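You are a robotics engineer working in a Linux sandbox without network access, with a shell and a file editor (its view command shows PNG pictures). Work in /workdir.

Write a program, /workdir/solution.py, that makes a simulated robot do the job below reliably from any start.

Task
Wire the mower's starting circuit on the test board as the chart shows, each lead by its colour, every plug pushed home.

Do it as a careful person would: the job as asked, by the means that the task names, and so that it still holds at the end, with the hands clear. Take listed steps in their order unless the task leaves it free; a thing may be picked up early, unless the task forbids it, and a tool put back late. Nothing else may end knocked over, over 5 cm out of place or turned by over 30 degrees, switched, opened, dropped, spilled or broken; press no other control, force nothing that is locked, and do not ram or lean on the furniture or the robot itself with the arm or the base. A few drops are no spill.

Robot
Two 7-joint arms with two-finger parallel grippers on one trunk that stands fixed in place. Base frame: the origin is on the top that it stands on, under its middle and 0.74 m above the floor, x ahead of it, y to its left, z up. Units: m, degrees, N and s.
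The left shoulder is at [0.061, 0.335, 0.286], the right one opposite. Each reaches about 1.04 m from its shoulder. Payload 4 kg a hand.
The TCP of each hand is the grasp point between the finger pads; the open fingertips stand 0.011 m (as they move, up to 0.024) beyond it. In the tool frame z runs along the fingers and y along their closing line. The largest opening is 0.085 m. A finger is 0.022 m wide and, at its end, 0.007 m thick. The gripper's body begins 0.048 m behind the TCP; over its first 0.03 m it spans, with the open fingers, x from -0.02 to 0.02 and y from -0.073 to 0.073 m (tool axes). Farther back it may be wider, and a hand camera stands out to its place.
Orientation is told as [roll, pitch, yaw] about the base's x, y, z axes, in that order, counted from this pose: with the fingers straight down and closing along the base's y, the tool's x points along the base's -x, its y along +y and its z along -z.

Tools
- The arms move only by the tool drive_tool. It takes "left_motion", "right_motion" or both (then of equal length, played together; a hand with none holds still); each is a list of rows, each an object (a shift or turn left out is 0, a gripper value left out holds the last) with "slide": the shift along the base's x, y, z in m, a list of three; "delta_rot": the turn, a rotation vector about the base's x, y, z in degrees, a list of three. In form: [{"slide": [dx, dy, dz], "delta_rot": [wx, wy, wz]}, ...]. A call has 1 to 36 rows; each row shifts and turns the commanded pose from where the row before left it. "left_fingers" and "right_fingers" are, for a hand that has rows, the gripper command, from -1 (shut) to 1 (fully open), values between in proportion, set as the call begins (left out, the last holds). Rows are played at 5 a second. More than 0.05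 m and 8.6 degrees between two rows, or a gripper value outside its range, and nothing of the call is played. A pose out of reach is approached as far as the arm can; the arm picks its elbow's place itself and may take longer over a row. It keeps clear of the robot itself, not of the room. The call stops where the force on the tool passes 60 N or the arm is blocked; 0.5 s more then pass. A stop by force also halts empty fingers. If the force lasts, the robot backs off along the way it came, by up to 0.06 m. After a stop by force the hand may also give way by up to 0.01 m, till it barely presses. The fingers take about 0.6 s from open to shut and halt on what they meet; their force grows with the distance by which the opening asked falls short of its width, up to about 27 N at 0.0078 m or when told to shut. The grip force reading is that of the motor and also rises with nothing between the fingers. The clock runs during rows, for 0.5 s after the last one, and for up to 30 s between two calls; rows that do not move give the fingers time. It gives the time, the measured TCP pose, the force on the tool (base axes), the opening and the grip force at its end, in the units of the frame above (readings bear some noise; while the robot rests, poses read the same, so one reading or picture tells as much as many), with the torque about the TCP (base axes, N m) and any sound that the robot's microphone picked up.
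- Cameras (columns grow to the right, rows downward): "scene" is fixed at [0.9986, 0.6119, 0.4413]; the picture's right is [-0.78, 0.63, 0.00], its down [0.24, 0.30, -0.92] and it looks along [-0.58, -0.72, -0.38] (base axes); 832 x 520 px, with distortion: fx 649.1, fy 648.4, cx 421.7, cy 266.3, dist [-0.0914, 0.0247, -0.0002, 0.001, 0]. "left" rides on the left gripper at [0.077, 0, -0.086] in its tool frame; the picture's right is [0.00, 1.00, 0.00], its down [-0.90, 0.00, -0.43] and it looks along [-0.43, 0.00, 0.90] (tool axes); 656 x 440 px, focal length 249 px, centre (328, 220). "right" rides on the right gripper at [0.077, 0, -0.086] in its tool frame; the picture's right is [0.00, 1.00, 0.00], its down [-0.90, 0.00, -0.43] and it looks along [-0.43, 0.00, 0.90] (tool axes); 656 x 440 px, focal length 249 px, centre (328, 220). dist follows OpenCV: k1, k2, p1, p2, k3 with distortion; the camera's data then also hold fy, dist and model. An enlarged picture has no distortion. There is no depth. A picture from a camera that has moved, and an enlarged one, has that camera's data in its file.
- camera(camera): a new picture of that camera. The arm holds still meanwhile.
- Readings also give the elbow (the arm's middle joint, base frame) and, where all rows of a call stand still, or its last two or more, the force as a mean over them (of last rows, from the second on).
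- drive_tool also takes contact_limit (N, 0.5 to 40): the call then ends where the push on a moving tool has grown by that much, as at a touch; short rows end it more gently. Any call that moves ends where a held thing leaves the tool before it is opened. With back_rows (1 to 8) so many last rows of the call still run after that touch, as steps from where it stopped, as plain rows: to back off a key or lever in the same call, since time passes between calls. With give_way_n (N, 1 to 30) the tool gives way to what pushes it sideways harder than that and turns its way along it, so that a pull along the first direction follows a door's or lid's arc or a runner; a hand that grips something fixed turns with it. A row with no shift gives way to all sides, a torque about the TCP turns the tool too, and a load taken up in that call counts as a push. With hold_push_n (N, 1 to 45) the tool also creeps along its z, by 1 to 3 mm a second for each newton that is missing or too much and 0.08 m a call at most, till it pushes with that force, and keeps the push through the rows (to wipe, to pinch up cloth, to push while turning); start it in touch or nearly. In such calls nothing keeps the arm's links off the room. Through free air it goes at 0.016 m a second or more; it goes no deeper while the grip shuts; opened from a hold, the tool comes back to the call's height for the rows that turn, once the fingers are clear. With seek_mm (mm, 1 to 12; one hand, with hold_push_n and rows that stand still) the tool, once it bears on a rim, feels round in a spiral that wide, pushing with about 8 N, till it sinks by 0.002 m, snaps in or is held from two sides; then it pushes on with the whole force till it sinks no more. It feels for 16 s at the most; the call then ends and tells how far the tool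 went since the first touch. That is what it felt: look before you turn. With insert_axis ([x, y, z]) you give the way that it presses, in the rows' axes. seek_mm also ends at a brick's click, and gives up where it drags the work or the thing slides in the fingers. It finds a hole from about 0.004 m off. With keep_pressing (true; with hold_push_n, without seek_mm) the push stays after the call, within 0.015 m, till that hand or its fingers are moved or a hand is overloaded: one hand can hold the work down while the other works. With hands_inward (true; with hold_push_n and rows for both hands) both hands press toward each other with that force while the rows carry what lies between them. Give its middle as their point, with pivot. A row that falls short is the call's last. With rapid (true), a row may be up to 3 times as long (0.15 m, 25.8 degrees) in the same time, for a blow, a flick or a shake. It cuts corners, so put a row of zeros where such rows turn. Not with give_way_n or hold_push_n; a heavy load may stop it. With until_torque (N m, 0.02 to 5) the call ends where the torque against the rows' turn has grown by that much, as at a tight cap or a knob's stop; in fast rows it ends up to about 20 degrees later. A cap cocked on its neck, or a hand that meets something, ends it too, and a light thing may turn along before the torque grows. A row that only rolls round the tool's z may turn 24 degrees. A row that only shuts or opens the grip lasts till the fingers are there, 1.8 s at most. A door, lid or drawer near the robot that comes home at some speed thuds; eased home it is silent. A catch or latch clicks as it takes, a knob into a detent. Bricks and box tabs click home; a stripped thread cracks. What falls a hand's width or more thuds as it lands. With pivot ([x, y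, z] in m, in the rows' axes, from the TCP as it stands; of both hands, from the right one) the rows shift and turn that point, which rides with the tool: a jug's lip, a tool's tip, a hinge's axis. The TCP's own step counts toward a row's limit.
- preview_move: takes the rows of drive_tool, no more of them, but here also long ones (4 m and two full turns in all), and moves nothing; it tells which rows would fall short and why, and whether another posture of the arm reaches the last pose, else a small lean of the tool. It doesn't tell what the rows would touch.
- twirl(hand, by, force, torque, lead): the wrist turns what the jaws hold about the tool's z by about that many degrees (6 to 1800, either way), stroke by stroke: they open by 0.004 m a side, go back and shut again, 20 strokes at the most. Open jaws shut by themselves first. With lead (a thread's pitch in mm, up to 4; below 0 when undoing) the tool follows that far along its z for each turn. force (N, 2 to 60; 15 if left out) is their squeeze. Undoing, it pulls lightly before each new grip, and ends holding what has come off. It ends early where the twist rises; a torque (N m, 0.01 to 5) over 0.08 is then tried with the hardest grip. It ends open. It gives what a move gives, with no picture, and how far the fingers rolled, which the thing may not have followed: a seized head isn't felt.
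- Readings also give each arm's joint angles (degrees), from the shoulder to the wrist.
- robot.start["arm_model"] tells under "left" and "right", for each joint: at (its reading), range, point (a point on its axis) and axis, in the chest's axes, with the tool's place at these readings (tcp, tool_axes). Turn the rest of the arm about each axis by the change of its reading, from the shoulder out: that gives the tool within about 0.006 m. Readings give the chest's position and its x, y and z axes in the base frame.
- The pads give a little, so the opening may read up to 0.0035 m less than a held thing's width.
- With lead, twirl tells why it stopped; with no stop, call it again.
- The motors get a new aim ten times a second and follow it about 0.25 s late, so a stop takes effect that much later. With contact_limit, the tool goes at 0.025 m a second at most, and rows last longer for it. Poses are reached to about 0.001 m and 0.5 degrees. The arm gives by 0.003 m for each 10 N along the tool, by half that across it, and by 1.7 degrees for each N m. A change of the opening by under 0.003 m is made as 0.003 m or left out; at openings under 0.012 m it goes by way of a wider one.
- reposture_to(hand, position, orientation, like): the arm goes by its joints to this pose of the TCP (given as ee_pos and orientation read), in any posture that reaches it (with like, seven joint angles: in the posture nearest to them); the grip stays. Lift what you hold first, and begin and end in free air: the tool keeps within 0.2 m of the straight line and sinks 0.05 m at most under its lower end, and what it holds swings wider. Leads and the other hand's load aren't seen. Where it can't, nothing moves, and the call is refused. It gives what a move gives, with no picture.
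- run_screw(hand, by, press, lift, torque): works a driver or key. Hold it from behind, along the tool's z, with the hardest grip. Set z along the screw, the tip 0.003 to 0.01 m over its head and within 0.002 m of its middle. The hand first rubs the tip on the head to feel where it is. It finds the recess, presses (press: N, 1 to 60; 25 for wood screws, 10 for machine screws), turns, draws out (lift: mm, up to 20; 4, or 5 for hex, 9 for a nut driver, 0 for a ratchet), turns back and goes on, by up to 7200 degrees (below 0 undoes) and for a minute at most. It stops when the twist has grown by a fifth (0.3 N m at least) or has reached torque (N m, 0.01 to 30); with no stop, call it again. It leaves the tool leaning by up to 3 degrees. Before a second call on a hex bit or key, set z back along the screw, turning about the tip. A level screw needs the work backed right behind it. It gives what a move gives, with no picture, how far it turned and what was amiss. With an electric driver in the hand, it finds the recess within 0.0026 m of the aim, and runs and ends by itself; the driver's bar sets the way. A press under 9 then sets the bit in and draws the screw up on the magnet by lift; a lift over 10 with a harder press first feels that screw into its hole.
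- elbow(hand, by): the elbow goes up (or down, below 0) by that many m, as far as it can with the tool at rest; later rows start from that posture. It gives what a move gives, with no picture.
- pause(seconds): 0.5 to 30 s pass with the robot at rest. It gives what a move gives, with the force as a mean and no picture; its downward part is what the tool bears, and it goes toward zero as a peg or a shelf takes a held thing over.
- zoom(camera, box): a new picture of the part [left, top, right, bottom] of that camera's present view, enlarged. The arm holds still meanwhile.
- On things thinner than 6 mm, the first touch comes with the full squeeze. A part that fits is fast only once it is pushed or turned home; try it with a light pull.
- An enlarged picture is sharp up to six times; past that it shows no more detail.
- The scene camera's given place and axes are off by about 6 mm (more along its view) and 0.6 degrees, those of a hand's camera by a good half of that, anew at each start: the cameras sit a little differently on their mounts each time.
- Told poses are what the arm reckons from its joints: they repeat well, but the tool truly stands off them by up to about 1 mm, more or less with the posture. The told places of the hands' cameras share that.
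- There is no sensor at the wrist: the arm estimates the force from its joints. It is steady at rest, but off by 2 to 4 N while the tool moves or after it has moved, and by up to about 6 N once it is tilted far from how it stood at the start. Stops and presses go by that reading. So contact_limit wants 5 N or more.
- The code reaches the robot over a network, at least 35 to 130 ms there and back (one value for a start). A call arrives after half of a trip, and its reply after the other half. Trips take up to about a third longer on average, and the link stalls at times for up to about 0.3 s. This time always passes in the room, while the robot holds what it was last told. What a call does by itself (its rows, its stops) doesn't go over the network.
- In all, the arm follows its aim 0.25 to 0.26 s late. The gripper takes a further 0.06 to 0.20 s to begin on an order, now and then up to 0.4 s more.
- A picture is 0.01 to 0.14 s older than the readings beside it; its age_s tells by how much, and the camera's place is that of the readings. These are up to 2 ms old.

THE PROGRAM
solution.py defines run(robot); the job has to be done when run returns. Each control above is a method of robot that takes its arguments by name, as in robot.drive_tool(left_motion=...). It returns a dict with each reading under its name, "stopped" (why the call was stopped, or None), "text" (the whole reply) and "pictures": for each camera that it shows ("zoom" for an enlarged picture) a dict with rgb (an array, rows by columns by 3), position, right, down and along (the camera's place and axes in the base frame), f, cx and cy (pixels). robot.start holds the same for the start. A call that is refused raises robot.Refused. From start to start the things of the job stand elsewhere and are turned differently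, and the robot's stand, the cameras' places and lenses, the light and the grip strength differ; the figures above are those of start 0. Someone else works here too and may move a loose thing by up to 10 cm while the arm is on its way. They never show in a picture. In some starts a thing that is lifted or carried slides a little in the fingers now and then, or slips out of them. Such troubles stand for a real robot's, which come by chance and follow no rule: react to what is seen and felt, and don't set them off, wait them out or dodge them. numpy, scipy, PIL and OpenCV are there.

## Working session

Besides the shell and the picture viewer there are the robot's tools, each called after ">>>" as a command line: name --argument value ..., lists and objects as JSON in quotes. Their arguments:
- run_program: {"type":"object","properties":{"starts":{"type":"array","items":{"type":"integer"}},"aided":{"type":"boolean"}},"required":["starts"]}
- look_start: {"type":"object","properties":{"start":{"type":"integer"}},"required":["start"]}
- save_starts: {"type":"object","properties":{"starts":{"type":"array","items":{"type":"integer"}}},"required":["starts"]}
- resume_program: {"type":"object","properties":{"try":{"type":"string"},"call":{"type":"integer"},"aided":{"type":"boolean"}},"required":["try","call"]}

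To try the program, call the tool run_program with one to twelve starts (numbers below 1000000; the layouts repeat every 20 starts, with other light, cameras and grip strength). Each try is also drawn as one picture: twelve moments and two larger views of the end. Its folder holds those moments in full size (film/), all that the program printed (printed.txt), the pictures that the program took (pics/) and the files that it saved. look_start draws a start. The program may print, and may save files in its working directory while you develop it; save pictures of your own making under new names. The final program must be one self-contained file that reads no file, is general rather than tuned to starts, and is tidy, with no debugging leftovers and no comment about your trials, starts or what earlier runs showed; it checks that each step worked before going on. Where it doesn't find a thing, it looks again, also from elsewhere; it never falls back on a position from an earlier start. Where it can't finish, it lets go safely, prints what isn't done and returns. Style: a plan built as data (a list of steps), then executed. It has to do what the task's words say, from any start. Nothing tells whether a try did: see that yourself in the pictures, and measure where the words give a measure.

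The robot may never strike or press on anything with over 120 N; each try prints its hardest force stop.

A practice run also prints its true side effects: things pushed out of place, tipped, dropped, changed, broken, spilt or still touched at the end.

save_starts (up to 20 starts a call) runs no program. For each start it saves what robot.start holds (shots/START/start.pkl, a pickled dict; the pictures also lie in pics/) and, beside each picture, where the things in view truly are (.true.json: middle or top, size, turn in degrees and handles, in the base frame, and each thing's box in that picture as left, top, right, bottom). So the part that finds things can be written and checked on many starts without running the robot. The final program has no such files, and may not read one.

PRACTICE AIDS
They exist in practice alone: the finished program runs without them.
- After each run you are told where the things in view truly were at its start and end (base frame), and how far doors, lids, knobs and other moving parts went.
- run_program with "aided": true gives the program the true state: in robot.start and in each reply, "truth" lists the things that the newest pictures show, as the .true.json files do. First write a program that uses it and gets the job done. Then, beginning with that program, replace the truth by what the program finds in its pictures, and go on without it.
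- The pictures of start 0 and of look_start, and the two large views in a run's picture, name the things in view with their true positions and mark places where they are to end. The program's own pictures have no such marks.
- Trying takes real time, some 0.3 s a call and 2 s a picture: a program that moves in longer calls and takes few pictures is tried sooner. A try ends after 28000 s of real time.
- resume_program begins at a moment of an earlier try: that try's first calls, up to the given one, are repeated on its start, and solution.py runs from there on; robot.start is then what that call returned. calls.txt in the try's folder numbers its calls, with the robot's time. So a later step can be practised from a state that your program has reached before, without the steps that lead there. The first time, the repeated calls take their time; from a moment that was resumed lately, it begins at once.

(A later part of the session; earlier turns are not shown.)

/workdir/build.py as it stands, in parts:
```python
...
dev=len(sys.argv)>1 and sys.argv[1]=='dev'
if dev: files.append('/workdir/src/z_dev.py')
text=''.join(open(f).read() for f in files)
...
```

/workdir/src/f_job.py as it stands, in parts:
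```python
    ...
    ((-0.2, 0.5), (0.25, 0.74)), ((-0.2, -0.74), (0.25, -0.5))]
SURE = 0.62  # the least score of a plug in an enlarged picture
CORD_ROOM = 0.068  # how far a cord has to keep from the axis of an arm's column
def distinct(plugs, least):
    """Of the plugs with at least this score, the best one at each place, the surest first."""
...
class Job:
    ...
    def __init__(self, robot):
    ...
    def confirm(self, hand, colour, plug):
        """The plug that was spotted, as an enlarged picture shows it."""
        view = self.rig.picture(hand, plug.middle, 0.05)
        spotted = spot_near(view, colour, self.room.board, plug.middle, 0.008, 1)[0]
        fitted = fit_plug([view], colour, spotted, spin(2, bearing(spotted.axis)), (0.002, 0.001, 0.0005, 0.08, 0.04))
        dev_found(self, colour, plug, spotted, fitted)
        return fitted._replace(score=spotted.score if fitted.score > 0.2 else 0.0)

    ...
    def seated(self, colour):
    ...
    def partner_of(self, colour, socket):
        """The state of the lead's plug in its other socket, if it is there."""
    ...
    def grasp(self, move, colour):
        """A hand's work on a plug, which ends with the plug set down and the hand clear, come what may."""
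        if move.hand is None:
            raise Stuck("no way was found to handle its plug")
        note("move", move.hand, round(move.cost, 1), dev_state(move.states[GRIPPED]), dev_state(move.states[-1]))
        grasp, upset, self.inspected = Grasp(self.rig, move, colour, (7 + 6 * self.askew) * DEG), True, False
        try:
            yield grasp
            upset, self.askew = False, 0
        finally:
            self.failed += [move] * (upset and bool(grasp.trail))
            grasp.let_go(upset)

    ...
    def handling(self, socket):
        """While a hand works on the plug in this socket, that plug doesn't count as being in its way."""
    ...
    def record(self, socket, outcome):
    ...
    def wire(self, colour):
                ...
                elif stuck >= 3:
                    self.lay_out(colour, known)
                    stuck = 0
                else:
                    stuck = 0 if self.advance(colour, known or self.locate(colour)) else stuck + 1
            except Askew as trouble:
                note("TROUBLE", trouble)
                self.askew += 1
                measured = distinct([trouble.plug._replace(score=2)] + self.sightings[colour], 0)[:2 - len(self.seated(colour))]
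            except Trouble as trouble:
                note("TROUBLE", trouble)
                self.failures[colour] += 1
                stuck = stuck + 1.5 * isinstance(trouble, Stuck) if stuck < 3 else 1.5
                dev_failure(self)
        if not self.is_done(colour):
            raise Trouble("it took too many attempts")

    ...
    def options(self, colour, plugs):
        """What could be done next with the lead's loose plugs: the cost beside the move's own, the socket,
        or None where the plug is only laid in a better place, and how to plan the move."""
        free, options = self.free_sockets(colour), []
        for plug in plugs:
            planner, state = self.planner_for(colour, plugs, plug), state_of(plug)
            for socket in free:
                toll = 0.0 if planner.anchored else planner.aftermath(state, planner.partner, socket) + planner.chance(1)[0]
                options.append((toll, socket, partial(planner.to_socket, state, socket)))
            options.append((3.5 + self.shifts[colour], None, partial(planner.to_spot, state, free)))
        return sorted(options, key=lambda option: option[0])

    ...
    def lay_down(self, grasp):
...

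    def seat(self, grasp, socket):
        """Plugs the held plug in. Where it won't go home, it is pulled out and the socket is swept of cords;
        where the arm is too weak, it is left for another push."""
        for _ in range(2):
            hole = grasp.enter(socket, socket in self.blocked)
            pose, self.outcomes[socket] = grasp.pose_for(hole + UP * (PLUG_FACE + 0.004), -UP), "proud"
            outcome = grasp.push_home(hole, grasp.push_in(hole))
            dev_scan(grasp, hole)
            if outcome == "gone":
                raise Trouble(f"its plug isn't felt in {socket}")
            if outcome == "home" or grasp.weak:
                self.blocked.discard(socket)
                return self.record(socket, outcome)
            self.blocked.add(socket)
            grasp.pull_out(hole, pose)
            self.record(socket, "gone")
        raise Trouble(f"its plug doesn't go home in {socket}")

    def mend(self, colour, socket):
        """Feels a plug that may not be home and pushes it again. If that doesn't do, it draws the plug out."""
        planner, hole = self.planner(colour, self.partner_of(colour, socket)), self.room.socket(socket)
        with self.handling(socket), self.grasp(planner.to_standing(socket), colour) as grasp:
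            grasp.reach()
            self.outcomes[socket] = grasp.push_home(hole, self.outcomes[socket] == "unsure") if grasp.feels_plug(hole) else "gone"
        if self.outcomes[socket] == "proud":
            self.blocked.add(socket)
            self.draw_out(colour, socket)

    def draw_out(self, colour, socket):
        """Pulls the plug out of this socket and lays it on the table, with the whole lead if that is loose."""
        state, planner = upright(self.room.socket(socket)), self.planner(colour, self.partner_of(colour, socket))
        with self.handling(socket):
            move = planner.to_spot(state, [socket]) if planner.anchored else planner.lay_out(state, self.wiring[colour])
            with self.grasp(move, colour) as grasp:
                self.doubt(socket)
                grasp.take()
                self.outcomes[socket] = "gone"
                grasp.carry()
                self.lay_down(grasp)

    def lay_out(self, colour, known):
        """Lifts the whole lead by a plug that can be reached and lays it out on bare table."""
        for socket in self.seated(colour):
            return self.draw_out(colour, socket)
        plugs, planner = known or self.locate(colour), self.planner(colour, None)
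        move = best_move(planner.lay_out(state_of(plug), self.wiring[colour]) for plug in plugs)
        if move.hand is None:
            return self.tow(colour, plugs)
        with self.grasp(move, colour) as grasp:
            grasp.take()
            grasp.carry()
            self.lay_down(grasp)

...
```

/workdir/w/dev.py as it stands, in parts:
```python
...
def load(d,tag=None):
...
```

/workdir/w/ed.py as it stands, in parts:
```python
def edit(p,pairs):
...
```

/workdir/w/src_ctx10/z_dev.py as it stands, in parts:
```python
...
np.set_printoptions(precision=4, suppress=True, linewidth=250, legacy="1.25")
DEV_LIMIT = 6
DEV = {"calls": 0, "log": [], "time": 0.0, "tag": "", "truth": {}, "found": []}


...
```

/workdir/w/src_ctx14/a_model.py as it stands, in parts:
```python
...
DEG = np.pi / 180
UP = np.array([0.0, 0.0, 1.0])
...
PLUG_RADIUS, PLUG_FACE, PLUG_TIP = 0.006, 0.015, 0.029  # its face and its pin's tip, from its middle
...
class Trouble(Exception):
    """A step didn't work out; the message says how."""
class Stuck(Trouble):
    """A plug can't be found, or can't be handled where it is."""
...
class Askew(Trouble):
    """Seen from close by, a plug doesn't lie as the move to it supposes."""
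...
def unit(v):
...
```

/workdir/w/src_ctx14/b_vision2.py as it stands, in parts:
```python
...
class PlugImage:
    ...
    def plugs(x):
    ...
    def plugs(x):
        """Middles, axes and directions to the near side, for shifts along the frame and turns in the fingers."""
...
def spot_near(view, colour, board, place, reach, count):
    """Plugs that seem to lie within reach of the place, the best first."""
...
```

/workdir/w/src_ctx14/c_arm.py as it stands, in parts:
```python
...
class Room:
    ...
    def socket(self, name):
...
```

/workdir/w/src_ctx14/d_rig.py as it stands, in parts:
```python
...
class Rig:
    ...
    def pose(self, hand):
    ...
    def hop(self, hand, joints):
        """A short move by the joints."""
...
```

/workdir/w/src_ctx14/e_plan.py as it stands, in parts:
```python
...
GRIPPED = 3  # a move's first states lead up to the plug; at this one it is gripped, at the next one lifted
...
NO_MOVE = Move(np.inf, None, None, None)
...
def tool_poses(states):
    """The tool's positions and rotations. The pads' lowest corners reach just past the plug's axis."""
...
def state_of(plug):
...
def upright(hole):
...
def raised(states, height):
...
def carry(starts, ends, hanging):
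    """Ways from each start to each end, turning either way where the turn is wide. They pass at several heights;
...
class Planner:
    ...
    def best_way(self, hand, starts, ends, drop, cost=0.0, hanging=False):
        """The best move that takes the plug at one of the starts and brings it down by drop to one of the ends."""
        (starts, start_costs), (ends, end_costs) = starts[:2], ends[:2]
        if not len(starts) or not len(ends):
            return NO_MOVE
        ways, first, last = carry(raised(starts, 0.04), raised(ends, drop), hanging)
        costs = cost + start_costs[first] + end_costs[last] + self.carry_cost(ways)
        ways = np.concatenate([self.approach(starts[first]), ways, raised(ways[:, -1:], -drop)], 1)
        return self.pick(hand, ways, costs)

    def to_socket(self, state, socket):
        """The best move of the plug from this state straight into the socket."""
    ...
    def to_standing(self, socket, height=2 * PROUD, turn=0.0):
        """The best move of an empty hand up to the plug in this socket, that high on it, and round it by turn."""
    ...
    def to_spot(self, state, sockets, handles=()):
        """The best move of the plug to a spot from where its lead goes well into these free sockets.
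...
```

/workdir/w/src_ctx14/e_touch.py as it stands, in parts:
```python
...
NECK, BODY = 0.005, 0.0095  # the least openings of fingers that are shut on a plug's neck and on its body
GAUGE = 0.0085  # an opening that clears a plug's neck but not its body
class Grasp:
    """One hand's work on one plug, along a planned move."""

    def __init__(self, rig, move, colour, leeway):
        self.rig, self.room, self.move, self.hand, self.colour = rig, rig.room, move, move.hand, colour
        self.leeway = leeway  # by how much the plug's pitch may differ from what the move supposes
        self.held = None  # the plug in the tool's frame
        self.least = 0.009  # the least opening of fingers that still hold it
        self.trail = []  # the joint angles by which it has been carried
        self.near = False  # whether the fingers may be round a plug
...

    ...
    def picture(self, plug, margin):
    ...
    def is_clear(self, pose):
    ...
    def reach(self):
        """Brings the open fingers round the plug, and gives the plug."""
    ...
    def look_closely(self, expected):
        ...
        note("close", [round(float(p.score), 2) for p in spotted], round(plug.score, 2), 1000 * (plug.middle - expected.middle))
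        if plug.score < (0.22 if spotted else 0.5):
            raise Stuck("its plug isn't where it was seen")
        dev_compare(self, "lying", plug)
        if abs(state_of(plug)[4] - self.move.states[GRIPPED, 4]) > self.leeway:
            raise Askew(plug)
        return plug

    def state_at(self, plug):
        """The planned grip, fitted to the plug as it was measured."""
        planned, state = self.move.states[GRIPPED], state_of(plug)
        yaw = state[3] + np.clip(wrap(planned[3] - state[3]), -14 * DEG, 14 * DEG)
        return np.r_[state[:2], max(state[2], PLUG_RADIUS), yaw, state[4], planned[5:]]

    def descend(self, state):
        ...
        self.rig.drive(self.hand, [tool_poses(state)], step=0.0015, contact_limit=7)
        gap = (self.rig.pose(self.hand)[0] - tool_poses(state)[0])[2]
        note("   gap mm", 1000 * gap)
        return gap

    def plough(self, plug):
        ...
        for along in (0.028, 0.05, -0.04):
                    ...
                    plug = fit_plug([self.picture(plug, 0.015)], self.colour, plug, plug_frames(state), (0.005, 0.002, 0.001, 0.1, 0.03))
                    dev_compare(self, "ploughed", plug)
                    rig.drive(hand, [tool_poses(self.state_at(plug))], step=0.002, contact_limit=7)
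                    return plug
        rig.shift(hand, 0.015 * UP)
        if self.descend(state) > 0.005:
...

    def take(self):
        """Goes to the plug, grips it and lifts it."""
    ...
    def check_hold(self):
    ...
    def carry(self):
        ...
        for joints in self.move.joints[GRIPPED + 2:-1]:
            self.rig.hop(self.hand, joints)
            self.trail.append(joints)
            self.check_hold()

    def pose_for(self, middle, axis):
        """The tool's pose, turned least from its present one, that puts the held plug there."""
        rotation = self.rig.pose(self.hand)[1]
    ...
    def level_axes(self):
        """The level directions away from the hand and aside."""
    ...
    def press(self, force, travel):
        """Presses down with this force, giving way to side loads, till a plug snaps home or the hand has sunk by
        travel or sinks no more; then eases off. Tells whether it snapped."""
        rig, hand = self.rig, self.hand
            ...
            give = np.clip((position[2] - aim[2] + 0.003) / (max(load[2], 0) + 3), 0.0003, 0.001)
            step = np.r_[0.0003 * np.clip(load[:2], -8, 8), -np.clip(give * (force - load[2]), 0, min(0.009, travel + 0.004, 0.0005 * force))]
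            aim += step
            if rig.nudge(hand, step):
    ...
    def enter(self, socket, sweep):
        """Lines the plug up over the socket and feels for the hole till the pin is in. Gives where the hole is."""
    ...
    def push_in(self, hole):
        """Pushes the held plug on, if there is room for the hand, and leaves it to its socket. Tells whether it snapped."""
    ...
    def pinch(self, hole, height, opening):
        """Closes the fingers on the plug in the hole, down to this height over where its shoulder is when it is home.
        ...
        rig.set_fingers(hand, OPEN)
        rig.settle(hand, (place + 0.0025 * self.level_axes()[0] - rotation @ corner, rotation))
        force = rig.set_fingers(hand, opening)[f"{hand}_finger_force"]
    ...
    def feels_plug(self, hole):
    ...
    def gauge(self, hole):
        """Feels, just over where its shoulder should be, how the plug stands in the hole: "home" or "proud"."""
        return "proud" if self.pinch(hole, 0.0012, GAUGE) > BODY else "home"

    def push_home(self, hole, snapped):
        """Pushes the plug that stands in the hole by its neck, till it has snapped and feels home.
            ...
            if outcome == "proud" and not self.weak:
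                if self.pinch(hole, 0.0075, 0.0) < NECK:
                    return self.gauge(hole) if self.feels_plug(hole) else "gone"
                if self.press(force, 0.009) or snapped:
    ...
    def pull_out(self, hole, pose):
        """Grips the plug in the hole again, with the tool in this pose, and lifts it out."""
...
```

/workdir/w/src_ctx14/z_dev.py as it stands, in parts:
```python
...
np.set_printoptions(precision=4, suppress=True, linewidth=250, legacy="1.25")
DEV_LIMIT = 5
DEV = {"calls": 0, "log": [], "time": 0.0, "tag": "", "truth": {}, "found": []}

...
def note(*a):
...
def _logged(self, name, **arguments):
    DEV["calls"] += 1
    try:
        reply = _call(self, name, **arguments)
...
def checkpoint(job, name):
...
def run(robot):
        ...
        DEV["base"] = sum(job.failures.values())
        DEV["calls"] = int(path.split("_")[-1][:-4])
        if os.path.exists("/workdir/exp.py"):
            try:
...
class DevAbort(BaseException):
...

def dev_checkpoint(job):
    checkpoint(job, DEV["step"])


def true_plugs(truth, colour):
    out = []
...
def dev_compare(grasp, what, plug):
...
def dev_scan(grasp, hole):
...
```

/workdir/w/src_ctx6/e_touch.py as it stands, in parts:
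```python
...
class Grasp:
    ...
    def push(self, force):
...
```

```bash
cd /workdir && cp -r src w/src_ctx15 && cat > w/e16a.py <<'E'
exec(open('w/ed.py').read())
edit('src/e_touch.py',[
('''        """Presses down with this force, giving way to side loads, till a plug snaps home or the hand has sunk by
        travel or sinks no more; then eases off. Tells whether it snapped."""''',
'''        """Presses straight down with this force, steering against the arm's sag and side loads, till a plug snaps
        home or the hand has sunk by travel or sinks no more; then eases off. Tells whether it snapped."""'''),
('''            step = np.r_[0.0003 * np.clip(load[:2], -8, 8), -np.clip(give * (force - load[2]), 0, min(0.009, travel + 0.004, 0.0005 * force))]
''','''            aside = 0.00025 * np.clip(load[:2], -8, 8) + 0.8 * np.clip(start - position, -0.003, 0.003)[:2]
            step = np.r_[aside, -np.clip(give * (force - load[2]), 0, min(0.009, travel + 0.004, 0.0005 * force))]
'''),
('''(place + 0.0025 * self.level_axes()[0] - rotation @ corner, rotation))''',
 '''(place + 0.0025 * (1 - rotation[2, 2] ** 2) * self.level_axes()[0] - rotation @ corner, rotation))'''),
('self.pinch(hole, 0.0012, GAUGE)','self.pinch(hole, 0.002, GAUGE)'),
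('''                if self.pinch(hole, 0.0075, 0.0) < NECK:
''','''                if all(self.pinch(hole, height, 0.0) < NECK for height in (0.0075, 0.0045)):
'''),
('''            self.rig.hop(self.hand, joints)
            self.trail.append(joints)
            self.check_hold()
''','''            try:
                self.rig.hop(self.hand, joints)
            finally:
                self.check_hold()
            self.trail.append(joints)
'''),
('''        if plug.score < (0.22 if spotted else 0.5):
            raise Stuck("its plug isn't where it was seen")
        dev_compare(self, "lying", plug)
        if abs(state_of(plug)[4] - self.move.states[GRIPPED, 4]) > self.leeway:
            raise Askew(plug)
        return plug
''','''        if plug.score < (0.22 if spotted else 0.5):
            plug = spot_near(self.picture(expected, 0.07), self.colour, self.room.board, expected.middle, 0.05, 1)[0]
            dev_compare(self, "strayed", plug)
            raise Askew(plug) if plug.score > 0.62 and self.askew < 2 else Stuck("its plug isn't where it was seen")
        dev_compare(self, "lying", plug)
        tilted = abs(state_of(plug)[4] - self.move.states[GRIPPED, 4]) > (7 + 6 * self.askew) * DEG
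        if tilted or not (self.askew > 1 or self.is_clear(tool_poses(self.state_at(plug)))):
            raise Askew(plug)
        return plug
'''),
('''        return np.r_[state[:2], max(state[2], PLUG_RADIUS), yaw, state[4], planned[5:]]''',
'''        pitch = planned[4] if abs(state[4] - planned[4]) < 3 * DEG else state[4]
        return np.r_[state[:2], max(state[2], PLUG_RADIUS), yaw, pitch, planned[5:]]'''),
('''    def __init__(self, rig, move, colour, leeway):''','''    def __init__(self, rig, move, colour, askew):'''),
('''        self.leeway = leeway  # by how much the plug's pitch may differ from what the move supposes''',
 '''        self.askew = askew  # how often the plug has just turned out to lie otherwise than was thought'''),
('''                    dev_compare(self, "ploughed", plug)
''','''                    dev_compare(self, "ploughed", plug)
                    if plug.score < 0.2:
                        raise Stuck("its plug was pushed away")
'''),
('''        gap = (self.rig.pose(self.hand)[0] - tool_poses(state)[0])[2]
        note("   gap mm", 1000 * gap)
        return gap
''','''        note("   gap mm", 1000 * (self.rig.pose(self.hand)[0] - tool_poses(state)[0])[2])
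        return (self.rig.pose(self.hand)[0] - tool_poses(state)[0])[2]
'''),
])
edit('src/f_job.py',[
('SURE = 0.62 ','SURE = 0.52 '),
('fitted._replace(score=spotted.score if fitted.score > 0.2 else 0.0)','fitted._replace(score=(spotted.score + fitted.score) / 2)'),
('Grasp(self.rig, move, colour, (7 + 6 * self.askew) * DEG)','Grasp(self.rig, move, colour, self.askew)'),
('''                measured = distinct([trouble.plug._replace(score=2)] + self.sightings[colour], 0)[:2 - len(self.seated(colour))]
''','''                plugs = sorted(self.sightings[colour], key=lambda plug: np.linalg.norm(plug.middle - trouble.plug.middle))
                measured = self.sightings[colour] = ([trouble.plug] + plugs[1:])[:2 - len(self.seated(colour))]
'''),
('''            options.append((3.5 + self.shifts[colour], None, partial(planner.to_spot, state, free)))''',
'''            toll = 5 + 2 * self.shifts[colour] if planner.anchored else 3.5 + self.shifts[colour]
            options.append((toll, None, partial(planner.to_spot, state, free)))'''),
])
between_old=open('src/f_job.py').read()
a=between_old.index('    def seat(self, grasp, socket):'); b=between_old.index('    def lay_out(self, colour, known):')
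new='''    def seat(self, grasp, socket):
        """Plugs the held plug in. Where it snaps and yet stands proud, it has caught a cord: then it is pulled out
        and the socket is swept. Where it doesn't snap, it is left for another push."""
        for _ in range(2):
            hole, snaps = grasp.enter(socket, socket in self.blocked), self.rig.sounds["snap"]
            pose, self.outcomes[socket] = grasp.pose_for(hole + UP * (PLUG_FACE + 0.004), -UP), "proud"
            outcome = grasp.push_home(hole, grasp.push_in(hole))
            dev_scan(grasp, hole)
            if outcome == "gone":
                self.record(socket, outcome)
                raise Trouble(f"its plug isn't felt in {socket}")
            if outcome == "home" or grasp.weak or self.rig.sounds["snap"] == snaps:
                self.blocked.discard(socket)
                return self.record(socket, outcome)
            self.blocked.add(socket)
            grasp.pull_out(hole, pose)
            self.record(socket, "gone")
        raise Trouble(f"its plug doesn't go home in {socket}")

    def mend(self, colour, socket):
        """Feels a plug that may not be home and pushes it again. If that doesn't do, it plugs it in anew."""
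        planner, hole = self.planner(colour, self.partner_of(colour, socket)), self.room.socket(socket)
        with self.handling(socket), self.grasp(planner.to_standing(socket), colour) as grasp:
            grasp.reach()
            self.outcomes[socket] = grasp.push_home(hole, self.outcomes[socket] == "unsure") if grasp.feels_plug(hole) else "gone"
        if self.outcomes[socket] == "proud":
            self.blocked.add(socket)
            self.draw_out(colour, socket, again=True)

    def draw_out(self, colour, socket, again=False):
        """Pulls the plug out of this socket. With again it is plugged in anew, if there is a way;
        else it is laid on the table, with the whole lead if that is loose."""
        state, planner = upright(self.room.socket(socket)), self.planner(colour, self.partner_of(colour, socket))
        with self.handling(socket):
            move = planner.to_socket(raised(state, 0.004), socket) if again else NO_MOVE
            if move.hand is None:
                again, move = False, planner.to_spot(state, [socket]) if planner.anchored else planner.lay_out(state, self.wiring[colour])
            try:
                with self.grasp(move, colour) as grasp:
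                    grasp.take()
                    self.outcomes[socket] = "gone"
                    grasp.carry()
                    self.seat(grasp, socket) if again else self.lay_down(grasp)
            except Trouble:
                self.outcomes[socket] = "unsure"  # it may have been put back
                raise

'''
open('src/f_job.py','w').write(between_old[:a]+new+between_old[b:])
edit('src/e_plan.py',[
('''        costs = cost + start_costs[first]''','''        for arm in self.rig.arms.values():  # a hand that passes high needs room round the arms' columns
            outward = ways[:, 1:-1, :2] - arm.shoulder[:2]
            lack = np.minimum(ways[:, 1:-1, 2] - 0.05, 0.16) - np.linalg.norm(outward, axis=-1)
            ways[:, 1:-1, :2] += np.maximum(lack, 0)[..., None] * unit(outward)
        costs = cost + start_costs[first]'''),
])
edit('src/z_dev.py',[
('''    DEV["calls"] += 1
''','''    DEV["calls"] += 1
'''),
('''def dev_checkpoint(job):
    checkpoint(job, DEV["step"])
''','''def dev_checkpoint(job):
    checkpoint(job, DEV["step"])
    if DEV["calls"] > DEV.get("first", 0) + DEV_CALLS:
        raise DevAbort()
'''),
('DEV_LIMIT = 5\n','DEV_LIMIT = 6\nDEV_CALLS = 820\n'),
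('''        DEV["calls"] = int(path.split("_")[-1][:-4])
''','''        DEV["calls"] = DEV["first"] = int(path.split("_")[-1][:-4])
'''),
])
E
python3 w/e16a.py && python3 build.py dev && sed -n '/class Askew/,$p' src/a_model.py | head -20; cat w/t52.py
```

```text
class Askew(Trouble):
    """Seen from close by, a plug doesn't lie as the move to it supposes."""

    def __init__(self, plug):
        super().__init__("its plug lies askew")
        self.plug = plug


# ---------------------------------------------------------------------------------------------
# Geometry
# ---------------------------------------------------------------------------------------------

def unit(v):
    return v / (np.linalg.norm(v, axis=-1, keepdims=True) + 1e-12)


def wrap(angle):
    return (angle + np.pi) % (2 * np.pi) - np.pi


import sys,time,os
os.chdir('/workdir/w')
exec(open('/workdir/w/dev.py').read().split("if __name__")[0])
note=lambda *a:None
best=pickle.load(open('/workdir/w/cps.pkl','rb'))
best[9]='runs/040_start709/state_80.pkl'
part=int(sys.argv[1]); only=sys.argv[2:]
for k in sorted(best):
    if k%2!=part: continue
    _,job=revive('/workdir/'+best[k]); room=job.room; room.plugged=set()
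    if k==9: job.sightings['blue']=[Plug(1,placed(room.board,p),heading(np.array(y*DEG))) for p,y in (((.146,.156,.006),5),((.142,.204,.006),5))]
    for colour in COLOURS:
        plugs=job.sightings[colour]; names=job.wiring[colour]
        if len(plugs)==2 and (not only or colour in only):
            t=time.time(); least=np.inf; out=[]
            for toll,name,plan in job.options(colour,plugs):
                if toll+1<least:
                    m=plan(); st=plan.args[0]; loc=relative(room.board,st[:3]); inner=abs(loc[1])<=min(abs(relative(room.board,p.middle)[1]) for p in plugs)+1e-6
                    e=''
                    if m.hand: 
                        l=relative(room.board,m.states[-1][:3]); e=f"{m.hand[0]}{wrap(m.states[-1][3])/DEG:.0f}"+('' if name else f" ({loc[0]*1000:.0f},{loc[1]*1000:.0f})y{st[3]/DEG:.0f}>({l[0]*1000:.0f},{l[1]*1000:.0f})")
                    out.append((toll+m.cost,f"{'in ' if inner else 'out'} {name.split()[1] if name else 'SHIFT'} {toll:.1f}+{m.cost:.1f} {e}"))
                    least=min(least,toll+m.cost)
            print(f"{k:2} {colour:6} {time.time()-t:4.1f}s",' | '.join(s for _,s in sorted(out)),flush=True)
        room.plugged|=set(names)
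        job.table.bare|=job.table.leads[colour]
```

```bash
cd /workdir && nproc && (timeout 250 python3 w/t52.py 0 yellow blue > w/o0.txt 2>&1 & timeout 250 python3 w/t52.py 1 yellow blue > w/o1.txt 2>&1; wait); cat w/o0.txt w/o1.txt | sort -n | cut -c1-170
```

```text
2
 0 blue    0.5s in  OUT 0.1+1.7 r-30
 0 yellow  1.5s out COIL 0.0+2.1 r-15 | in  COIL 0.0+2.3 r-15
 1 blue    0.8s in  OUT 0.1+1.6 r-15
 1 yellow  1.8s out COIL 0.0+2.5 r-15 | in  COIL 0.0+2.5 r-30
 2 blue    3.6s out SHIFT 3.5+4.9 l-17 (166,215)y-17>(160,320) | in  SHIFT 3.5+8.1 r-32 (152,169)y-17>(140,260)
 2 yellow  2.1s in  COIL 0.0+3.7 l45 | out COIL 2.0+2.8 r-30
 3 blue    0.8s in  OUT 0.0+1.4 r-15
 3 yellow  2.3s out COIL 0.0+2.0 r-15 | in  COIL 0.0+2.2 r-15
 4 blue    3.3s out SHIFT 3.5+2.5 l19 (136,234)y19>(100,400) | in  SHIFT 3.5+6.1 l17 (152,190)y17>(140,320)
 4 yellow  2.1s in  COIL 0.0+2.2 r-30 | out COIL 0.5+1.9 r-30
 5 blue    0.2s in  OUT 0.0+3.1 l30
 5 yellow  4.0s out SHIFT 3.5+2.9 l27 (133,299)y27>(120,460) | out START 5.1+3.7 l105 | in  SHIFT 3.5+5.6 l27 (155,256)y27>(140,360)
 6 blue    0.4s in  OUT 0.0+2.6 l30
 6 yellow  1.9s out COIL 0.0+2.9 r-30 | in  COIL 0.0+3.3 r-30
 7 blue    3.1s out SHIFT 3.5+3.1 l6 (3,287)y6>(140,360) | in  SHIFT 3.5+4.1 l-9 (8,239)y6>(120,280) | in  OUT 0.2+inf 
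 7 yellow  2.0s out COIL 0.0+2.9 r-15 | in  COIL 0.0+3.9 r-15
 8 blue    0.5s in  OUT 0.3+2.5 l15
 8 yellow  1.1s out COIL 0.0+3.2 r-15 | in  COIL 1.4+3.5 l45
 9 blue    3.6s out SHIFT 3.5+3.8 l-10 (142,204)y5>(120,340) | in  SHIFT 3.5+8.0 r-10 (146,156)y5>(120,280)
 9 yellow  1.0s out COIL 0.0+3.0 l45 | in  COIL 0.0+3.2 l45
10 blue    3.6s in  OUT 0.8+3.8 l15 | out SHIFT 3.5+3.0 l-1 (71,283)y-1>(140,400) | in  SHIFT 3.5+5.0 l-16 (70,235)y-1>(40,260)
10 yellow  2.0s out COIL 0.0+3.0 r-15 | in  COIL 0.0+3.7 r-15
11 blue    1.1s in  OUT 1.3+2.2 r-15
11 yellow  4.4s in  COIL 2.6+2.4 r-30 | out COIL 1.9+4.2 l-120 | out SHIFT 3.5+6.7 l-20 (25,380)y-35>(-40,400) | in  SHIFT 3.5+6.9 r-20 (-2,341)y-35>(-60,360)
12 blue    3.3s out SHIFT 3.5+2.7 l8 (155,211)y8>(140,360) | in  SHIFT 3.5+7.4 l-8 (162,164)y7>(140,300)
12 yellow  0.7s out COIL 0.0+3.3 l-90
13 blue    0.5s in  OUT 1.3+2.6 r-15 | out OUT 2.9+1.7 r-15
13 yellow  1.4s out COIL 0.0+3.4 l-120 | in  COIL 0.0+3.8 l-120
14 blue    0.7s in  OUT 1.9+2.2 l30 | out OUT 2.7+1.9 l30
14 yellow  1.4s out COIL 0.0+3.0 r-30 | in  COIL 0.0+3.3 l45
15 blue    3.4s out SHIFT 3.5+2.4 r37 (104,294)y37>(40,420) | in  SHIFT 3.5+4.5 r22 (134,256)y37>(140,340)
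15 yellow  2.1s out COIL 0.0+2.6 r-15 | in  COIL 0.0+2.9 r-15
16 blue    3.3s out SHIFT 3.5+3.5 r10 (131,266)y10>(60,340) | in  SHIFT 3.5+6.0 l-5 (139,219)y10>(60,260)
16 yellow  1.2s in  COIL 0.0+2.7 r-30
17 blue    0.6s in  OUT 0.0+1.8 l15
17 yellow  1.1s in  COIL 0.0+2.9 r-45
18 blue    1.4s in  OUT 1.4+2.5 l0
18 yellow  1.9s out COIL 0.0+2.9 r-30 | in  COIL 0.0+3.3 r-30
19 blue    0.4s in  OUT 1.8+2.2 l15
19 yellow  1.9s out COIL 0.0+2.8 r-30 | in  COIL 0.0+3.2 r-30
```

>>> run_program --starts '[902,904,905,906,907,908,909,910,911,912,915,916]' --aided true

```text
start 902: the program ran to its end; ended at 1078 s after 617 calls; force stops 0; side effects: none; picture: runs/042_start902/film.png
truly, at the start (base frame, m): red lead middle [0.172, -0.95, 0.0]; red plug middle [0.292, -0.913, 0.006], turned 118.0 degrees; red plug middle [0.269, -0.871, 0.006], turned 118.0 degrees; blue lead middle [0.291, -0.254, 0.003]; blue plug middle [0.367, -0.331, 0.006], turned 73.0 degrees; blue plug middle [0.381, -0.285, 0.006], turned 73.0 degrees; black lead middle [0.102, -0.845, 0.003]; black plug middle [0.215, -0.792, 0.006], turned 126.0 degrees; black plug middle [0.187, -0.753, 0.006], turned 126.0 degrees; yellow lead middle [0.177, -0.096, 0.003]; yellow plug middle [0.275, -0.166, 0.006], turned 66.0 degrees; yellow plug middle [0.295, -0.123, 0.006], turned 66.0 degrees; rusty rewind spring middle [0.332, 0.09, 0.006], turned 90.0 degrees
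truly, at the end (base frame, m): red lead middle [0.112, -0.501, 0.14]; red plug middle [0.161, -0.601, 0.109], turned 105.0 degrees; red plug middle [0.156, -0.4, 0.083], turned -142.0 degrees; blue lead middle [0.208, -0.408, 0.154]; blue plug middle [0.156, -0.354, 0.083], turned 126.0 degrees; blue plug middle [0.266, -0.447, 0.063], turned -133.0 degrees; black lead middle [0.195, -0.562, 0.17]; black plug middle [0.266, -0.493, 0.063], turned 20.0 degrees; black plug middle [0.161, -0.669, 0.11], turned 107.0 degrees; yellow lead middle [0.202, -0.497, 0.08]; yellow plug middle [0.156, -0.446, 0.083], turned 140.0 degrees; yellow plug middle [0.266, -0.588, 0.063], turned -153.0 degrees; wiring chart middle [-0.056, -0.614, 0.133], turned 78.0 degrees
All four leads are wired as the chart shows.
plugged 8 doubted {} failures [0, 0, 0, 0]

start 904: the program ran to its end; ended at 851 s after 491 calls; force stops 0; side effects: none; picture: runs/042_start904/film.png
truly, at the start (base frame, m): red lead middle [0.448, -0.452, 0.003]; red plug middle [0.563, -0.502, 0.006], turned 77.0 degrees; red plug middle [0.573, -0.455, 0.006], turned 77.0 degrees; blue lead middle [0.473, 0.128, 0.003]; blue plug middle [0.57, 0.09, 0.006], turned 109.0 degrees; blue plug middle [0.554, 0.136, 0.006], turned 109.0 degrees; black lead middle [0.434, -0.38, 0.003]; black plug middle [0.553, -0.417, 0.006], turned 83.0 degrees; black plug middle [0.559, -0.37, 0.006], turned 83.0 degrees; yellow lead middle [0.379, 0.263, 0.003]; yellow plug middle [0.498, 0.248, 0.006], turned 94.0 degrees; yellow plug middle [0.495, 0.296, 0.006], turned 94.0 degrees; wiring chart middle [0.171, -0.002, 0.133], turned 89.0 degrees
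truly, at the end (base frame, m): red lead middle [0.326, -0.099, 0.172]; red plug middle [0.361, -0.201, 0.109], turned 171.0 degrees; red plug middle [0.356, 0.0, 0.083], turned -153.0 degrees; blue lead middle [0.403, -0.015, 0.147]; blue plug middle [0.356, 0.046, 0.084], turned 89.0 degrees; blue plug middle [0.466, -0.047, 0.063], turned -94.0 degrees; black lead middle [0.413, -0.216, 0.094]; black plug middle [0.466, -0.093, 0.063], turned -14.0 degrees; black plug middle [0.361, -0.269, 0.109], turned 118.0 degrees; yellow lead middle [0.438, -0.08, 0.097]; yellow plug middle [0.356, -0.046, 0.083], turned 62.0 degrees; yellow plug middle [0.466, -0.188, 0.063], turned -176.0 degrees; leaflet middle [0.093, 0.79, 0.133], turned 90.0 degrees
All four leads are wired as the chart shows.
plugged 8 doubted {} failures [0, 0, 0, 0]

start 905: the program ran to its end; ended at 963 s after 588 calls; force stops 0; side effects: none; picture: runs/042_start905/film.png
truly, at the start (base frame, m): red lead middle [0.162, -0.916, 0.003]; red plug middle [0.287, -0.925, 0.006], turned 97.0 degrees; red plug middle [0.282, -0.878, 0.006], turned 97.0 degrees; blue lead middle [0.122, -0.231, 0.003]; blue plug middle [0.225, -0.251, 0.006], turned 92.0 degrees; blue plug middle [0.224, -0.203, 0.006], turned 92.0 degrees; black lead middle [0.252, -0.736, 0.003]; black plug middle [0.368, -0.767, 0.006], turned 77.0 degrees; black plug middle [0.379, -0.72, 0.006], turned 77.0 degrees; yellow lead middle [0.259, -0.198, 0.003]; yellow plug middle [0.37, -0.241, 0.006], turned 117.0 degrees; yellow plug middle [0.348, -0.198, 0.006], turned 117.0 degrees; wiring chart middle [-0.133, -0.526, 0.133], turned 92.0 degrees; rusty rewind spring middle [0.332, 0.09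, 0.006], turned 90.0 degrees
truly, at the end (base frame, m): red lead middle [0.112, -0.502, 0.133]; red plug middle [0.161, -0.601, 0.109], turned 111.0 degrees; red plug middle [0.156, -0.4, 0.083], turned 161.0 degrees; blue lead middle [0.206, -0.414, 0.154]; blue plug middle [0.156, -0.354, 0.083], turned 120.0 degrees; blue plug middle [0.266, -0.447, 0.063], turned -163.0 degrees; black lead middle [0.213, -0.62, 0.097]; black plug middle [0.266, -0.493, 0.063], turned 7.0 degrees; black plug middle [0.161, -0.669, 0.109], turned 99.0 degrees; yellow lead middle [0.22, -0.484, 0.088]; yellow plug middle [0.156, -0.446, 0.083], turned 128.0 degrees; yellow plug middle [0.266, -0.588, 0.063], turned 156.0 degrees
All four leads are wired as the chart shows.
plugged 8 doubted {} failures [0, 0, 1, 0]

start 906: the program ran to its end; ended at 992 s after 599 calls; force stops 0; side effects: none; picture: runs/042_start906/film.png
truly, at the start (base frame, m): red lead middle [0.109, -0.839, 0.003]; red plug middle [0.233, -0.838, 0.006], turned 98.0 degrees; red plug middle [0.226, -0.79, 0.006], turned 98.0 degrees; blue lead middle [0.149, -0.223, 0.003]; blue plug middle [0.253, -0.243, 0.006], turned 92.0 degrees; blue plug middle [0.251, -0.195, 0.006], turned 92.0 degrees; black lead middle [0.219, -0.775, 0.003]; black plug middle [0.341, -0.789, 0.006], turned 88.0 degrees; black plug middle [0.343, -0.742, 0.006], turned 88.0 degrees; yellow lead middle [0.252, -0.11, 0.003]; yellow plug middle [0.372, -0.112, 0.006], turned 100.0 degrees; yellow plug middle [0.364, -0.065, 0.006], turned 100.0 degrees; rusty rewind spring middle [0.332, 0.09, 0.006], turned 90.0 degrees
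truly, at the end (base frame, m): red lead middle [0.128, -0.496, 0.179]; red plug middle [0.156, -0.4, 0.083], turned 17.0 degrees; red plug middle [0.161, -0.601, 0.109], turned 131.0 degrees; blue lead middle [0.198, -0.422, 0.148]; blue plug middle [0.156, -0.354, 0.083], turned 117.0 degrees; blue plug middle [0.266, -0.447, 0.063], turned -170.0 degrees; black lead middle [0.217, -0.618, 0.093]; black plug middle [0.266, -0.493, 0.064], turned 14.0 degrees; black plug middle [0.161, -0.669, 0.109], turned 117.0 degrees; yellow lead middle [0.216, -0.473, 0.089]; yellow plug middle [0.266, -0.588, 0.063], turned -93.0 degrees; yellow plug middle [0.156, -0.446, 0.083], turned 55.0 degrees; wiring chart middle [-0.066, -0.627, 0.133], turned 102.0 degrees
All four leads are wired as the chart shows.
plugged 8 doubted {} failures [1, 0, 0, 0]

start 907: the program ran to its end; ended at 921 s after 530 calls; force stops 0; side effects: none; picture: runs/042_start907/film.png
truly, at the start (base frame, m): red lead middle [0.161, -0.848, 0.003]; red plug middle [0.276, -0.897, 0.006], turned 78.0 degrees; red plug middle [0.286, -0.85, 0.006], turned 78.0 degrees; blue lead middle [0.118, -0.246, 0.003]; blue plug middle [0.223, -0.26, 0.006], turned 96.0 degrees; blue plug middle [0.219, -0.212, 0.006], turned 96.0 degrees; black lead middle [0.261, -0.818, 0.003]; black plug middle [0.386, -0.837, 0.006], turned 121.0 degrees; black plug middle [0.361, -0.796, 0.006], turned 121.0 degrees; yellow lead middle [0.137, -0.052, 0.003]; yellow plug middle [0.239, -0.112, 0.006], turned 68.0 degrees; yellow plug middle [0.257, -0.068, 0.006], turned 68.0 degrees; rusty rewind spring middle [0.332, 0.09, 0.006], turned 90.0 degrees; yellow scrap tray middle [0.142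, 0.06, 0.014], turned 90.0 degrees; rope reel middle [0.212, 0.21, 0.014], turned 90.0 degrees
truly, at the end (base frame, m): red lead middle [0.112, -0.498, 0.159]; red plug middle [0.156, -0.4, 0.083], turned 31.0 degrees; red plug middle [0.161, -0.601, 0.109], turned 98.0 degrees; blue lead middle [0.202, -0.418, 0.151]; blue plug middle [0.156, -0.354, 0.083], turned 110.0 degrees; blue plug middle [0.266, -0.447, 0.063], turned -164.0 degrees; black lead middle [0.162, -0.556, 0.138]; black plug middle [0.266, -0.493, 0.063], turned 54.0 degrees; black plug middle [0.161, -0.669, 0.109], turned 122.0 degrees; yellow lead middle [0.18, -0.546, 0.133]; yellow plug middle [0.266, -0.588, 0.063], turned 16.0 degrees; yellow plug middle [0.156, -0.446, 0.083], turned 72.0 degrees
All four leads are wired as the chart shows.
plugged 8 doubted {} failures [0, 0, 0, 0]

start 908: the program ran to its end; ended at 1385 s after 871 calls; force stops 0; side effects: none; picture: runs/042_start908/film.png
truly, at the start (base frame, m): red lead middle [0.128, -0.926, 0.003]; red plug middle [0.253, -0.92, 0.006], turned 104.0 degrees; red plug middle [0.242, -0.873, 0.006], turned 104.0 degrees; blue lead middle [0.207, -0.189, 0.003]; blue plug middle [0.303, -0.235, 0.006], turned 78.0 degrees; blue plug middle [0.313, -0.188, 0.006], turned 78.0 degrees; black lead middle [0.266, -0.749, 0.003]; black plug middle [0.38, -0.733, 0.006], turned 95.0 degrees; black plug middle [0.376, -0.685, 0.006], turned 95.0 degrees; yellow lead middle [0.113, -0.09, 0.003]; yellow plug middle [0.232, -0.106, 0.006], turned 94.0 degrees; yellow plug middle [0.229, -0.058, 0.006], turned 94.0 degrees; wiring chart middle [-0.055, -0.612, 0.133], turned 97.0 degrees; rusty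 rewind spring middle [0.332, 0.09, 0.006], turned 90.0 degrees
truly, at the end (base frame, m): red lead middle [0.115, -0.502, 0.135]; red plug middle [0.161, -0.601, 0.109], turned 105.0 degrees; red plug middle [0.156, -0.4, 0.083], turned -165.0 degrees; blue lead middle [0.206, -0.413, 0.153]; blue plug middle [0.156, -0.354, 0.083], turned 103.0 degrees; blue plug middle [0.266, -0.447, 0.063], turned -160.0 degrees; black lead middle [0.133, -0.688, 0.065]; black plug middle [0.161, -0.669, 0.109], turned -158.0 degrees; black plug middle [0.25, -0.77, 0.006], turned 14.0 degrees; yellow lead middle [0.191, -0.531, 0.094]; yellow plug middle [0.266, -0.588, 0.063], turned 103.0 degrees; yellow plug middle [0.156, -0.446, 0.083], turned 73.0 degrees; wiring chart middle [-0.055, -0.612, 0.133], turned 97.0 degrees
aborted in wire the black lead
plugged 7 doubted {} failures [0, 0, 0, 4]

start 909: the program ran to its end; ended at 1021 s after 611 calls; force stops 0; side effects: none; picture: runs/042_start909/film.png
truly, at the start (base frame, m): red lead middle [0.232, -0.842, 0.003]; red plug middle [0.334, -0.898, 0.006], turned 57.0 degrees; red plug middle [0.36, -0.858, 0.006], turned 57.0 degrees; blue lead middle [0.299, -0.262, 0.003]; blue plug middle [0.363, -0.343, 0.006], turned 94.0 degrees; blue plug middle [0.36, -0.295, 0.006], turned 94.0 degrees; black lead middle [0.12, -0.775, 0.003]; black plug middle [0.239, -0.814, 0.006], turned 83.0 degrees; black plug middle [0.245, -0.766, 0.006], turned 83.0 degrees; yellow lead middle [0.185, -0.141, 0.003]; yellow plug middle [0.305, -0.132, 0.006], turned 106.0 degrees; yellow plug middle [0.292, -0.085, 0.006], turned 106.0 degrees; rusty rewind spring middle [0.332, 0.09, 0.006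], turned 90.0 degrees; wiring chart middle [-0.086, -0.612, 0.133], turned 89.0 degrees; yellow scrap tray middle [0.142, 0.06, 0.014], turned 90.0 degrees; rope reel middle [0.212, 0.21, 0.014], turned 90.0 degrees
truly, at the end (base frame, m): red lead middle [0.12, -0.503, 0.159]; red plug middle [0.161, -0.601, 0.109], turned 123.0 degrees; red plug middle [0.156, -0.4, 0.083], turned -161.0 degrees; blue lead middle [0.238, -0.358, 0.125]; blue plug middle [0.156, -0.354, 0.084], turned 84.0 degrees; blue plug middle [0.266, -0.447, 0.064], turned 104.0 degrees; black lead middle [0.193, -0.561, 0.168]; black plug middle [0.266, -0.493, 0.063], turned 18.0 degrees; black plug middle [0.161, -0.669, 0.109], turned 94.0 degrees; yellow lead middle [0.202, -0.488, 0.086]; yellow plug middle [0.266, -0.588, 0.063], turned -5.0 degrees; yellow plug middle [0.156, -0.446, 0.084], turned 142.0 degrees; wiring chart middle [-0.086, -0.612, 0.133], turned 89.0 degrees
All four leads are wired as the chart shows.
plugged 8 doubted {} failures [0, 0, 0, 0]

start 910: the program ran to its end; ended at 1225 s after 737 calls; force stops 0; side effects: none; picture: runs/042_start910/film.png
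truly, at the start (base frame, m): red lead middle [0.183, -0.836, 0.003]; red plug middle [0.28, -0.915, 0.006], turned 62.0 degrees; red plug middle [0.303, -0.873, 0.006], turned 62.0 degrees; blue lead middle [0.182, -0.238, 0.003]; blue plug middle [0.285, -0.264, 0.006], turned 89.0 degrees; blue plug middle [0.285, -0.216, 0.006], turned 89.0 degrees; black lead middle [0.117, -0.731, 0.008]; black plug middle [0.217, -0.796, 0.006], turned 67.0 degrees; black plug middle [0.236, -0.752, 0.006], turned 67.0 degrees; yellow lead middle [0.143, -0.042, 0.003]; yellow plug middle [0.25, -0.088, 0.006], turned 71.0 degrees; yellow plug middle [0.265, -0.043, 0.006], turned 71.0 degrees; wiring chart middle [-0.069, -0.632, 0.133], turned 102.0 degrees; rusty rewind spring middle [0.332, 0.09, 0.006], turned 90.0 degrees; yellow scrap tray middle [0.142, 0.06, 0.014], turned 90.0 degrees; rope reel middle [0.212, 0.21, 0.014], turned 90.0 degrees
truly, at the end (base frame, m): red lead middle [0.116, -0.501, 0.149]; red plug middle [0.161, -0.601, 0.109], turned 127.0 degrees; red plug middle [0.156, -0.4, 0.083], turned -157.0 degrees; blue lead middle [0.202, -0.418, 0.152]; blue plug middle [0.156, -0.354, 0.083], turned 117.0 degrees; blue plug middle [0.266, -0.447, 0.063], turned -161.0 degrees; black lead middle [0.211, -0.629, 0.093]; black plug middle [0.266, -0.493, 0.063], turned 42.0 degrees; black plug middle [0.161, -0.669, 0.109], turned 138.0 degrees; yellow lead middle [0.223, -0.472, 0.09]; yellow plug middle [0.266, -0.588, 0.064], turned -87.0 degrees; yellow plug middle [0.156, -0.446, 0.083], turned 69.0 degrees; wiring chart middle [-0.069, -0.632, 0.133], turned 102.0 degrees
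All four leads are wired as the chart shows.
plugged 8 doubted {} failures [2, 1, 0, 0]

start 911: the program ran to its end; ended at 804 s after 467 calls; force stops 0; side effects: none; picture: runs/042_start911/film.png
truly, at the start (base frame, m): red lead middle [0.441, -0.526, 0.003]; red plug middle [0.566, -0.519, 0.006], turned 104.0 degrees; red plug middle [0.554, -0.472, 0.006], turned 104.0 degrees; blue lead middle [0.479, 0.2, 0.003]; blue plug middle [0.576, 0.162, 0.006], turned 78.0 degrees; blue plug middle [0.586, 0.209, 0.006], turned 78.0 degrees; black lead middle [0.37, -0.416, 0.003]; black plug middle [0.494, -0.401, 0.006], turned 107.0 degrees; black plug middle [0.48, -0.355, 0.006], turned 107.0 degrees; yellow lead middle [0.33, 0.326, 0.003]; yellow plug middle [0.413, 0.239, 0.006], turned 55.0 degrees; yellow plug middle [0.44, 0.279, 0.006], turned 55.0 degrees; wiring chart middle [0.168, 0.005, 0.133], turned 87.0 degrees
truly, at the end (base frame, m): red lead middle [0.315, -0.1, 0.154]; red plug middle [0.361, -0.201, 0.109], turned 152.0 degrees; red plug middle [0.356, 0.0, 0.083], turned -153.0 degrees; blue lead middle [0.419, 0.016, 0.161]; blue plug middle [0.356, 0.046, 0.083], turned 78.0 degrees; blue plug middle [0.466, -0.047, 0.063], turned 100.0 degrees; black lead middle [0.38, -0.155, 0.144]; black plug middle [0.466, -0.093, 0.063], turned 17.0 degrees; black plug middle [0.361, -0.269, 0.109], turned -11.0 degrees; yellow lead middle [0.408, -0.095, 0.075]; yellow plug middle [0.356, -0.046, 0.083], turned 50.0 degrees; yellow plug middle [0.466, -0.188, 0.063], turned -154.0 degrees
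All four leads are wired as the chart shows.
plugged 8 doubted {} failures [0, 0, 0, 0]

start 912: the program ran to its end; ended at 1011 s after 627 calls; force stops 0; side effects: none; picture: runs/042_start912/film.png
truly, at the start (base frame, m): red lead middle [0.444, -0.432, 0.003]; red plug middle [0.569, -0.425, 0.006], turned 104.0 degrees; red plug middle [0.558, -0.378, 0.006], turned 104.0 degrees; blue lead middle [0.497, 0.23, 0.003]; blue plug middle [0.579, 0.165, 0.006], turned 98.0 degrees; blue plug middle [0.573, 0.213, 0.006], turned 98.0 degrees; black lead middle [0.31, -0.282, 0.003]; black plug middle [0.435, -0.29, 0.006], turned 97.0 degrees; black plug middle [0.429, -0.242, 0.006], turned 97.0 degrees; yellow lead middle [0.313, 0.45, 0.003]; yellow plug middle [0.406, 0.375, 0.006], turned 61.0 degrees; yellow plug middle [0.429, 0.417, 0.006], turned 61.0 degrees; yellow scrap tray middle [0.342, 0.56, 0.014], turned 90.0 degrees; rusty rewind spring middle [0.532, 0.59, 0.006], turned 90.0 degrees; wiring chart middle [0.175, -0.029, 0.133], turned 95.0 degrees
truly, at the end (base frame, m): red lead middle [0.346, 0.003, 0.184]; red plug middle [0.361, -0.101, 0.109], turned -165.0 degrees; red plug middle [0.356, 0.1, 0.083], turned -159.0 degrees; blue lead middle [0.444, 0.087, 0.109]; blue plug middle [0.356, 0.146, 0.083], turned 65.0 degrees; blue plug middle [0.466, 0.053, 0.063], turned 20.0 degrees; black lead middle [0.409, -0.069, 0.178]; black plug middle [0.466, 0.007, 0.063], turned 57.0 degrees; black plug middle [0.361, -0.169, 0.109], turned 112.0 degrees; yellow lead middle [0.42, -0.013, 0.161]; yellow plug middle [0.466, -0.088, 0.063], turned 32.0 degrees; yellow plug middle [0.356, 0.054, 0.083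], turned 5.0 degrees; leaflet middle [0.093, 0.89, 0.133], turned 90.0 degrees
All four leads are wired as the chart shows.
plugged 8 doubted {} failures [0, 0, 0, 0]

start 915: the program ran to its end; ended at 1005 s after 601 calls; force stops 0; side effects: none; picture: runs/042_start915/film.png
truly, at the start (base frame, m): red lead middle [0.105, -0.66, 0.003]; red plug middle [0.228, -0.682, 0.006], turned 91.0 degrees; red plug middle [0.227, -0.634, 0.006], turned 91.0 degrees; blue lead middle [0.242, -0.158, 0.003]; blue plug middle [0.35, -0.14, 0.006], turned 128.0 degrees; blue plug middle [0.321, -0.102, 0.006], turned 128.0 degrees; black lead middle [0.259, -0.737, 0.003]; black plug middle [0.377, -0.695, 0.006], turned 120.0 degrees; black plug middle [0.353, -0.654, 0.006], turned 120.0 degrees; yellow lead middle [0.179, -0.007, 0.003]; yellow plug middle [0.3, -0.004, 0.006], turned 103.0 degrees; yellow plug middle [0.289, 0.043, 0.006], turned 103.0 degrees; rusty rewind spring middle [0.332, 0.19, 0.006], turned 90.0 degrees; yellow scrap tray middle [0.142, 0.16, 0.014], turned 90.0 degrees
truly, at the end (base frame, m): red lead middle [0.153, -0.404, 0.188]; red plug middle [0.156, -0.3, 0.084], turned 22.0 degrees; red plug middle [0.161, -0.501, 0.109], turned -98.0 degrees; blue lead middle [0.237, -0.271, 0.149]; blue plug middle [0.156, -0.254, 0.083], turned 89.0 degrees; blue plug middle [0.266, -0.347, 0.063], turned 51.0 degrees; black lead middle [0.222, -0.522, 0.11]; black plug middle [0.266, -0.393, 0.063], turned 31.0 degrees; black plug middle [0.161, -0.569, 0.109], turned 123.0 degrees; yellow lead middle [0.197, -0.422, 0.158]; yellow plug middle [0.266, -0.488, 0.063], turned 44.0 degrees; yellow plug middle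 [0.156, -0.346, 0.084], turned 72.0 degrees
All four leads are wired as the chart shows.
plugged 8 doubted {} failures [0, 0, 0, 0]

start 916: the program ran to its end; ended at 1132 s after 657 calls; force stops 0; side effects: none; picture: runs/042_start916/film.png
truly, at the start (base frame, m): red lead middle [0.1, -0.816, 0.003]; red plug middle [0.224, -0.827, 0.006], turned 96.0 degrees; red plug middle [0.22, -0.779, 0.006], turned 96.0 degrees; blue lead middle [0.25, -0.163, 0.003]; blue plug middle [0.356, -0.18, 0.006], turned 100.0 degrees; blue plug middle [0.347, -0.133, 0.006], turned 100.0 degrees; black lead middle [0.159, -0.652, 0.003]; black plug middle [0.277, -0.69, 0.006], turned 80.0 degrees; black plug middle [0.286, -0.643, 0.006], turned 80.0 degrees; yellow lead middle [0.2, -0.027, 0.003]; yellow plug middle [0.312, -0.07, 0.006], turned 80.0 degrees; yellow plug middle [0.32, -0.023, 0.006], turned 80.0 degrees; rusty rewind spring middle [0.332, 0.19, 0.006], turned 90.0 degrees
truly, at the end (base frame, m): red lead middle [0.122, -0.404, 0.138]; red plug middle [0.161, -0.501, 0.109], turned -114.0 degrees; red plug middle [0.156, -0.3, 0.083], turned 33.0 degrees; blue lead middle [0.231, -0.263, 0.143]; blue plug middle [0.156, -0.254, 0.083], turned 66.0 degrees; blue plug middle [0.266, -0.347, 0.063], turned 91.0 degrees; black lead middle [0.2, -0.462, 0.171]; black plug middle [0.266, -0.393, 0.063], turned 13.0 degrees; black plug middle [0.161, -0.569, 0.109], turned 99.0 degrees; yellow lead middle [0.22, -0.379, 0.093]; yellow plug middle [0.156, -0.346, 0.083], turned 56.0 degrees; yellow plug middle [0.266, -0.488, 0.063], turned -140.0 degrees
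All four leads are wired as the chart shows.
plugged 8 doubted {} failures [0, 0, 0, 0]
```

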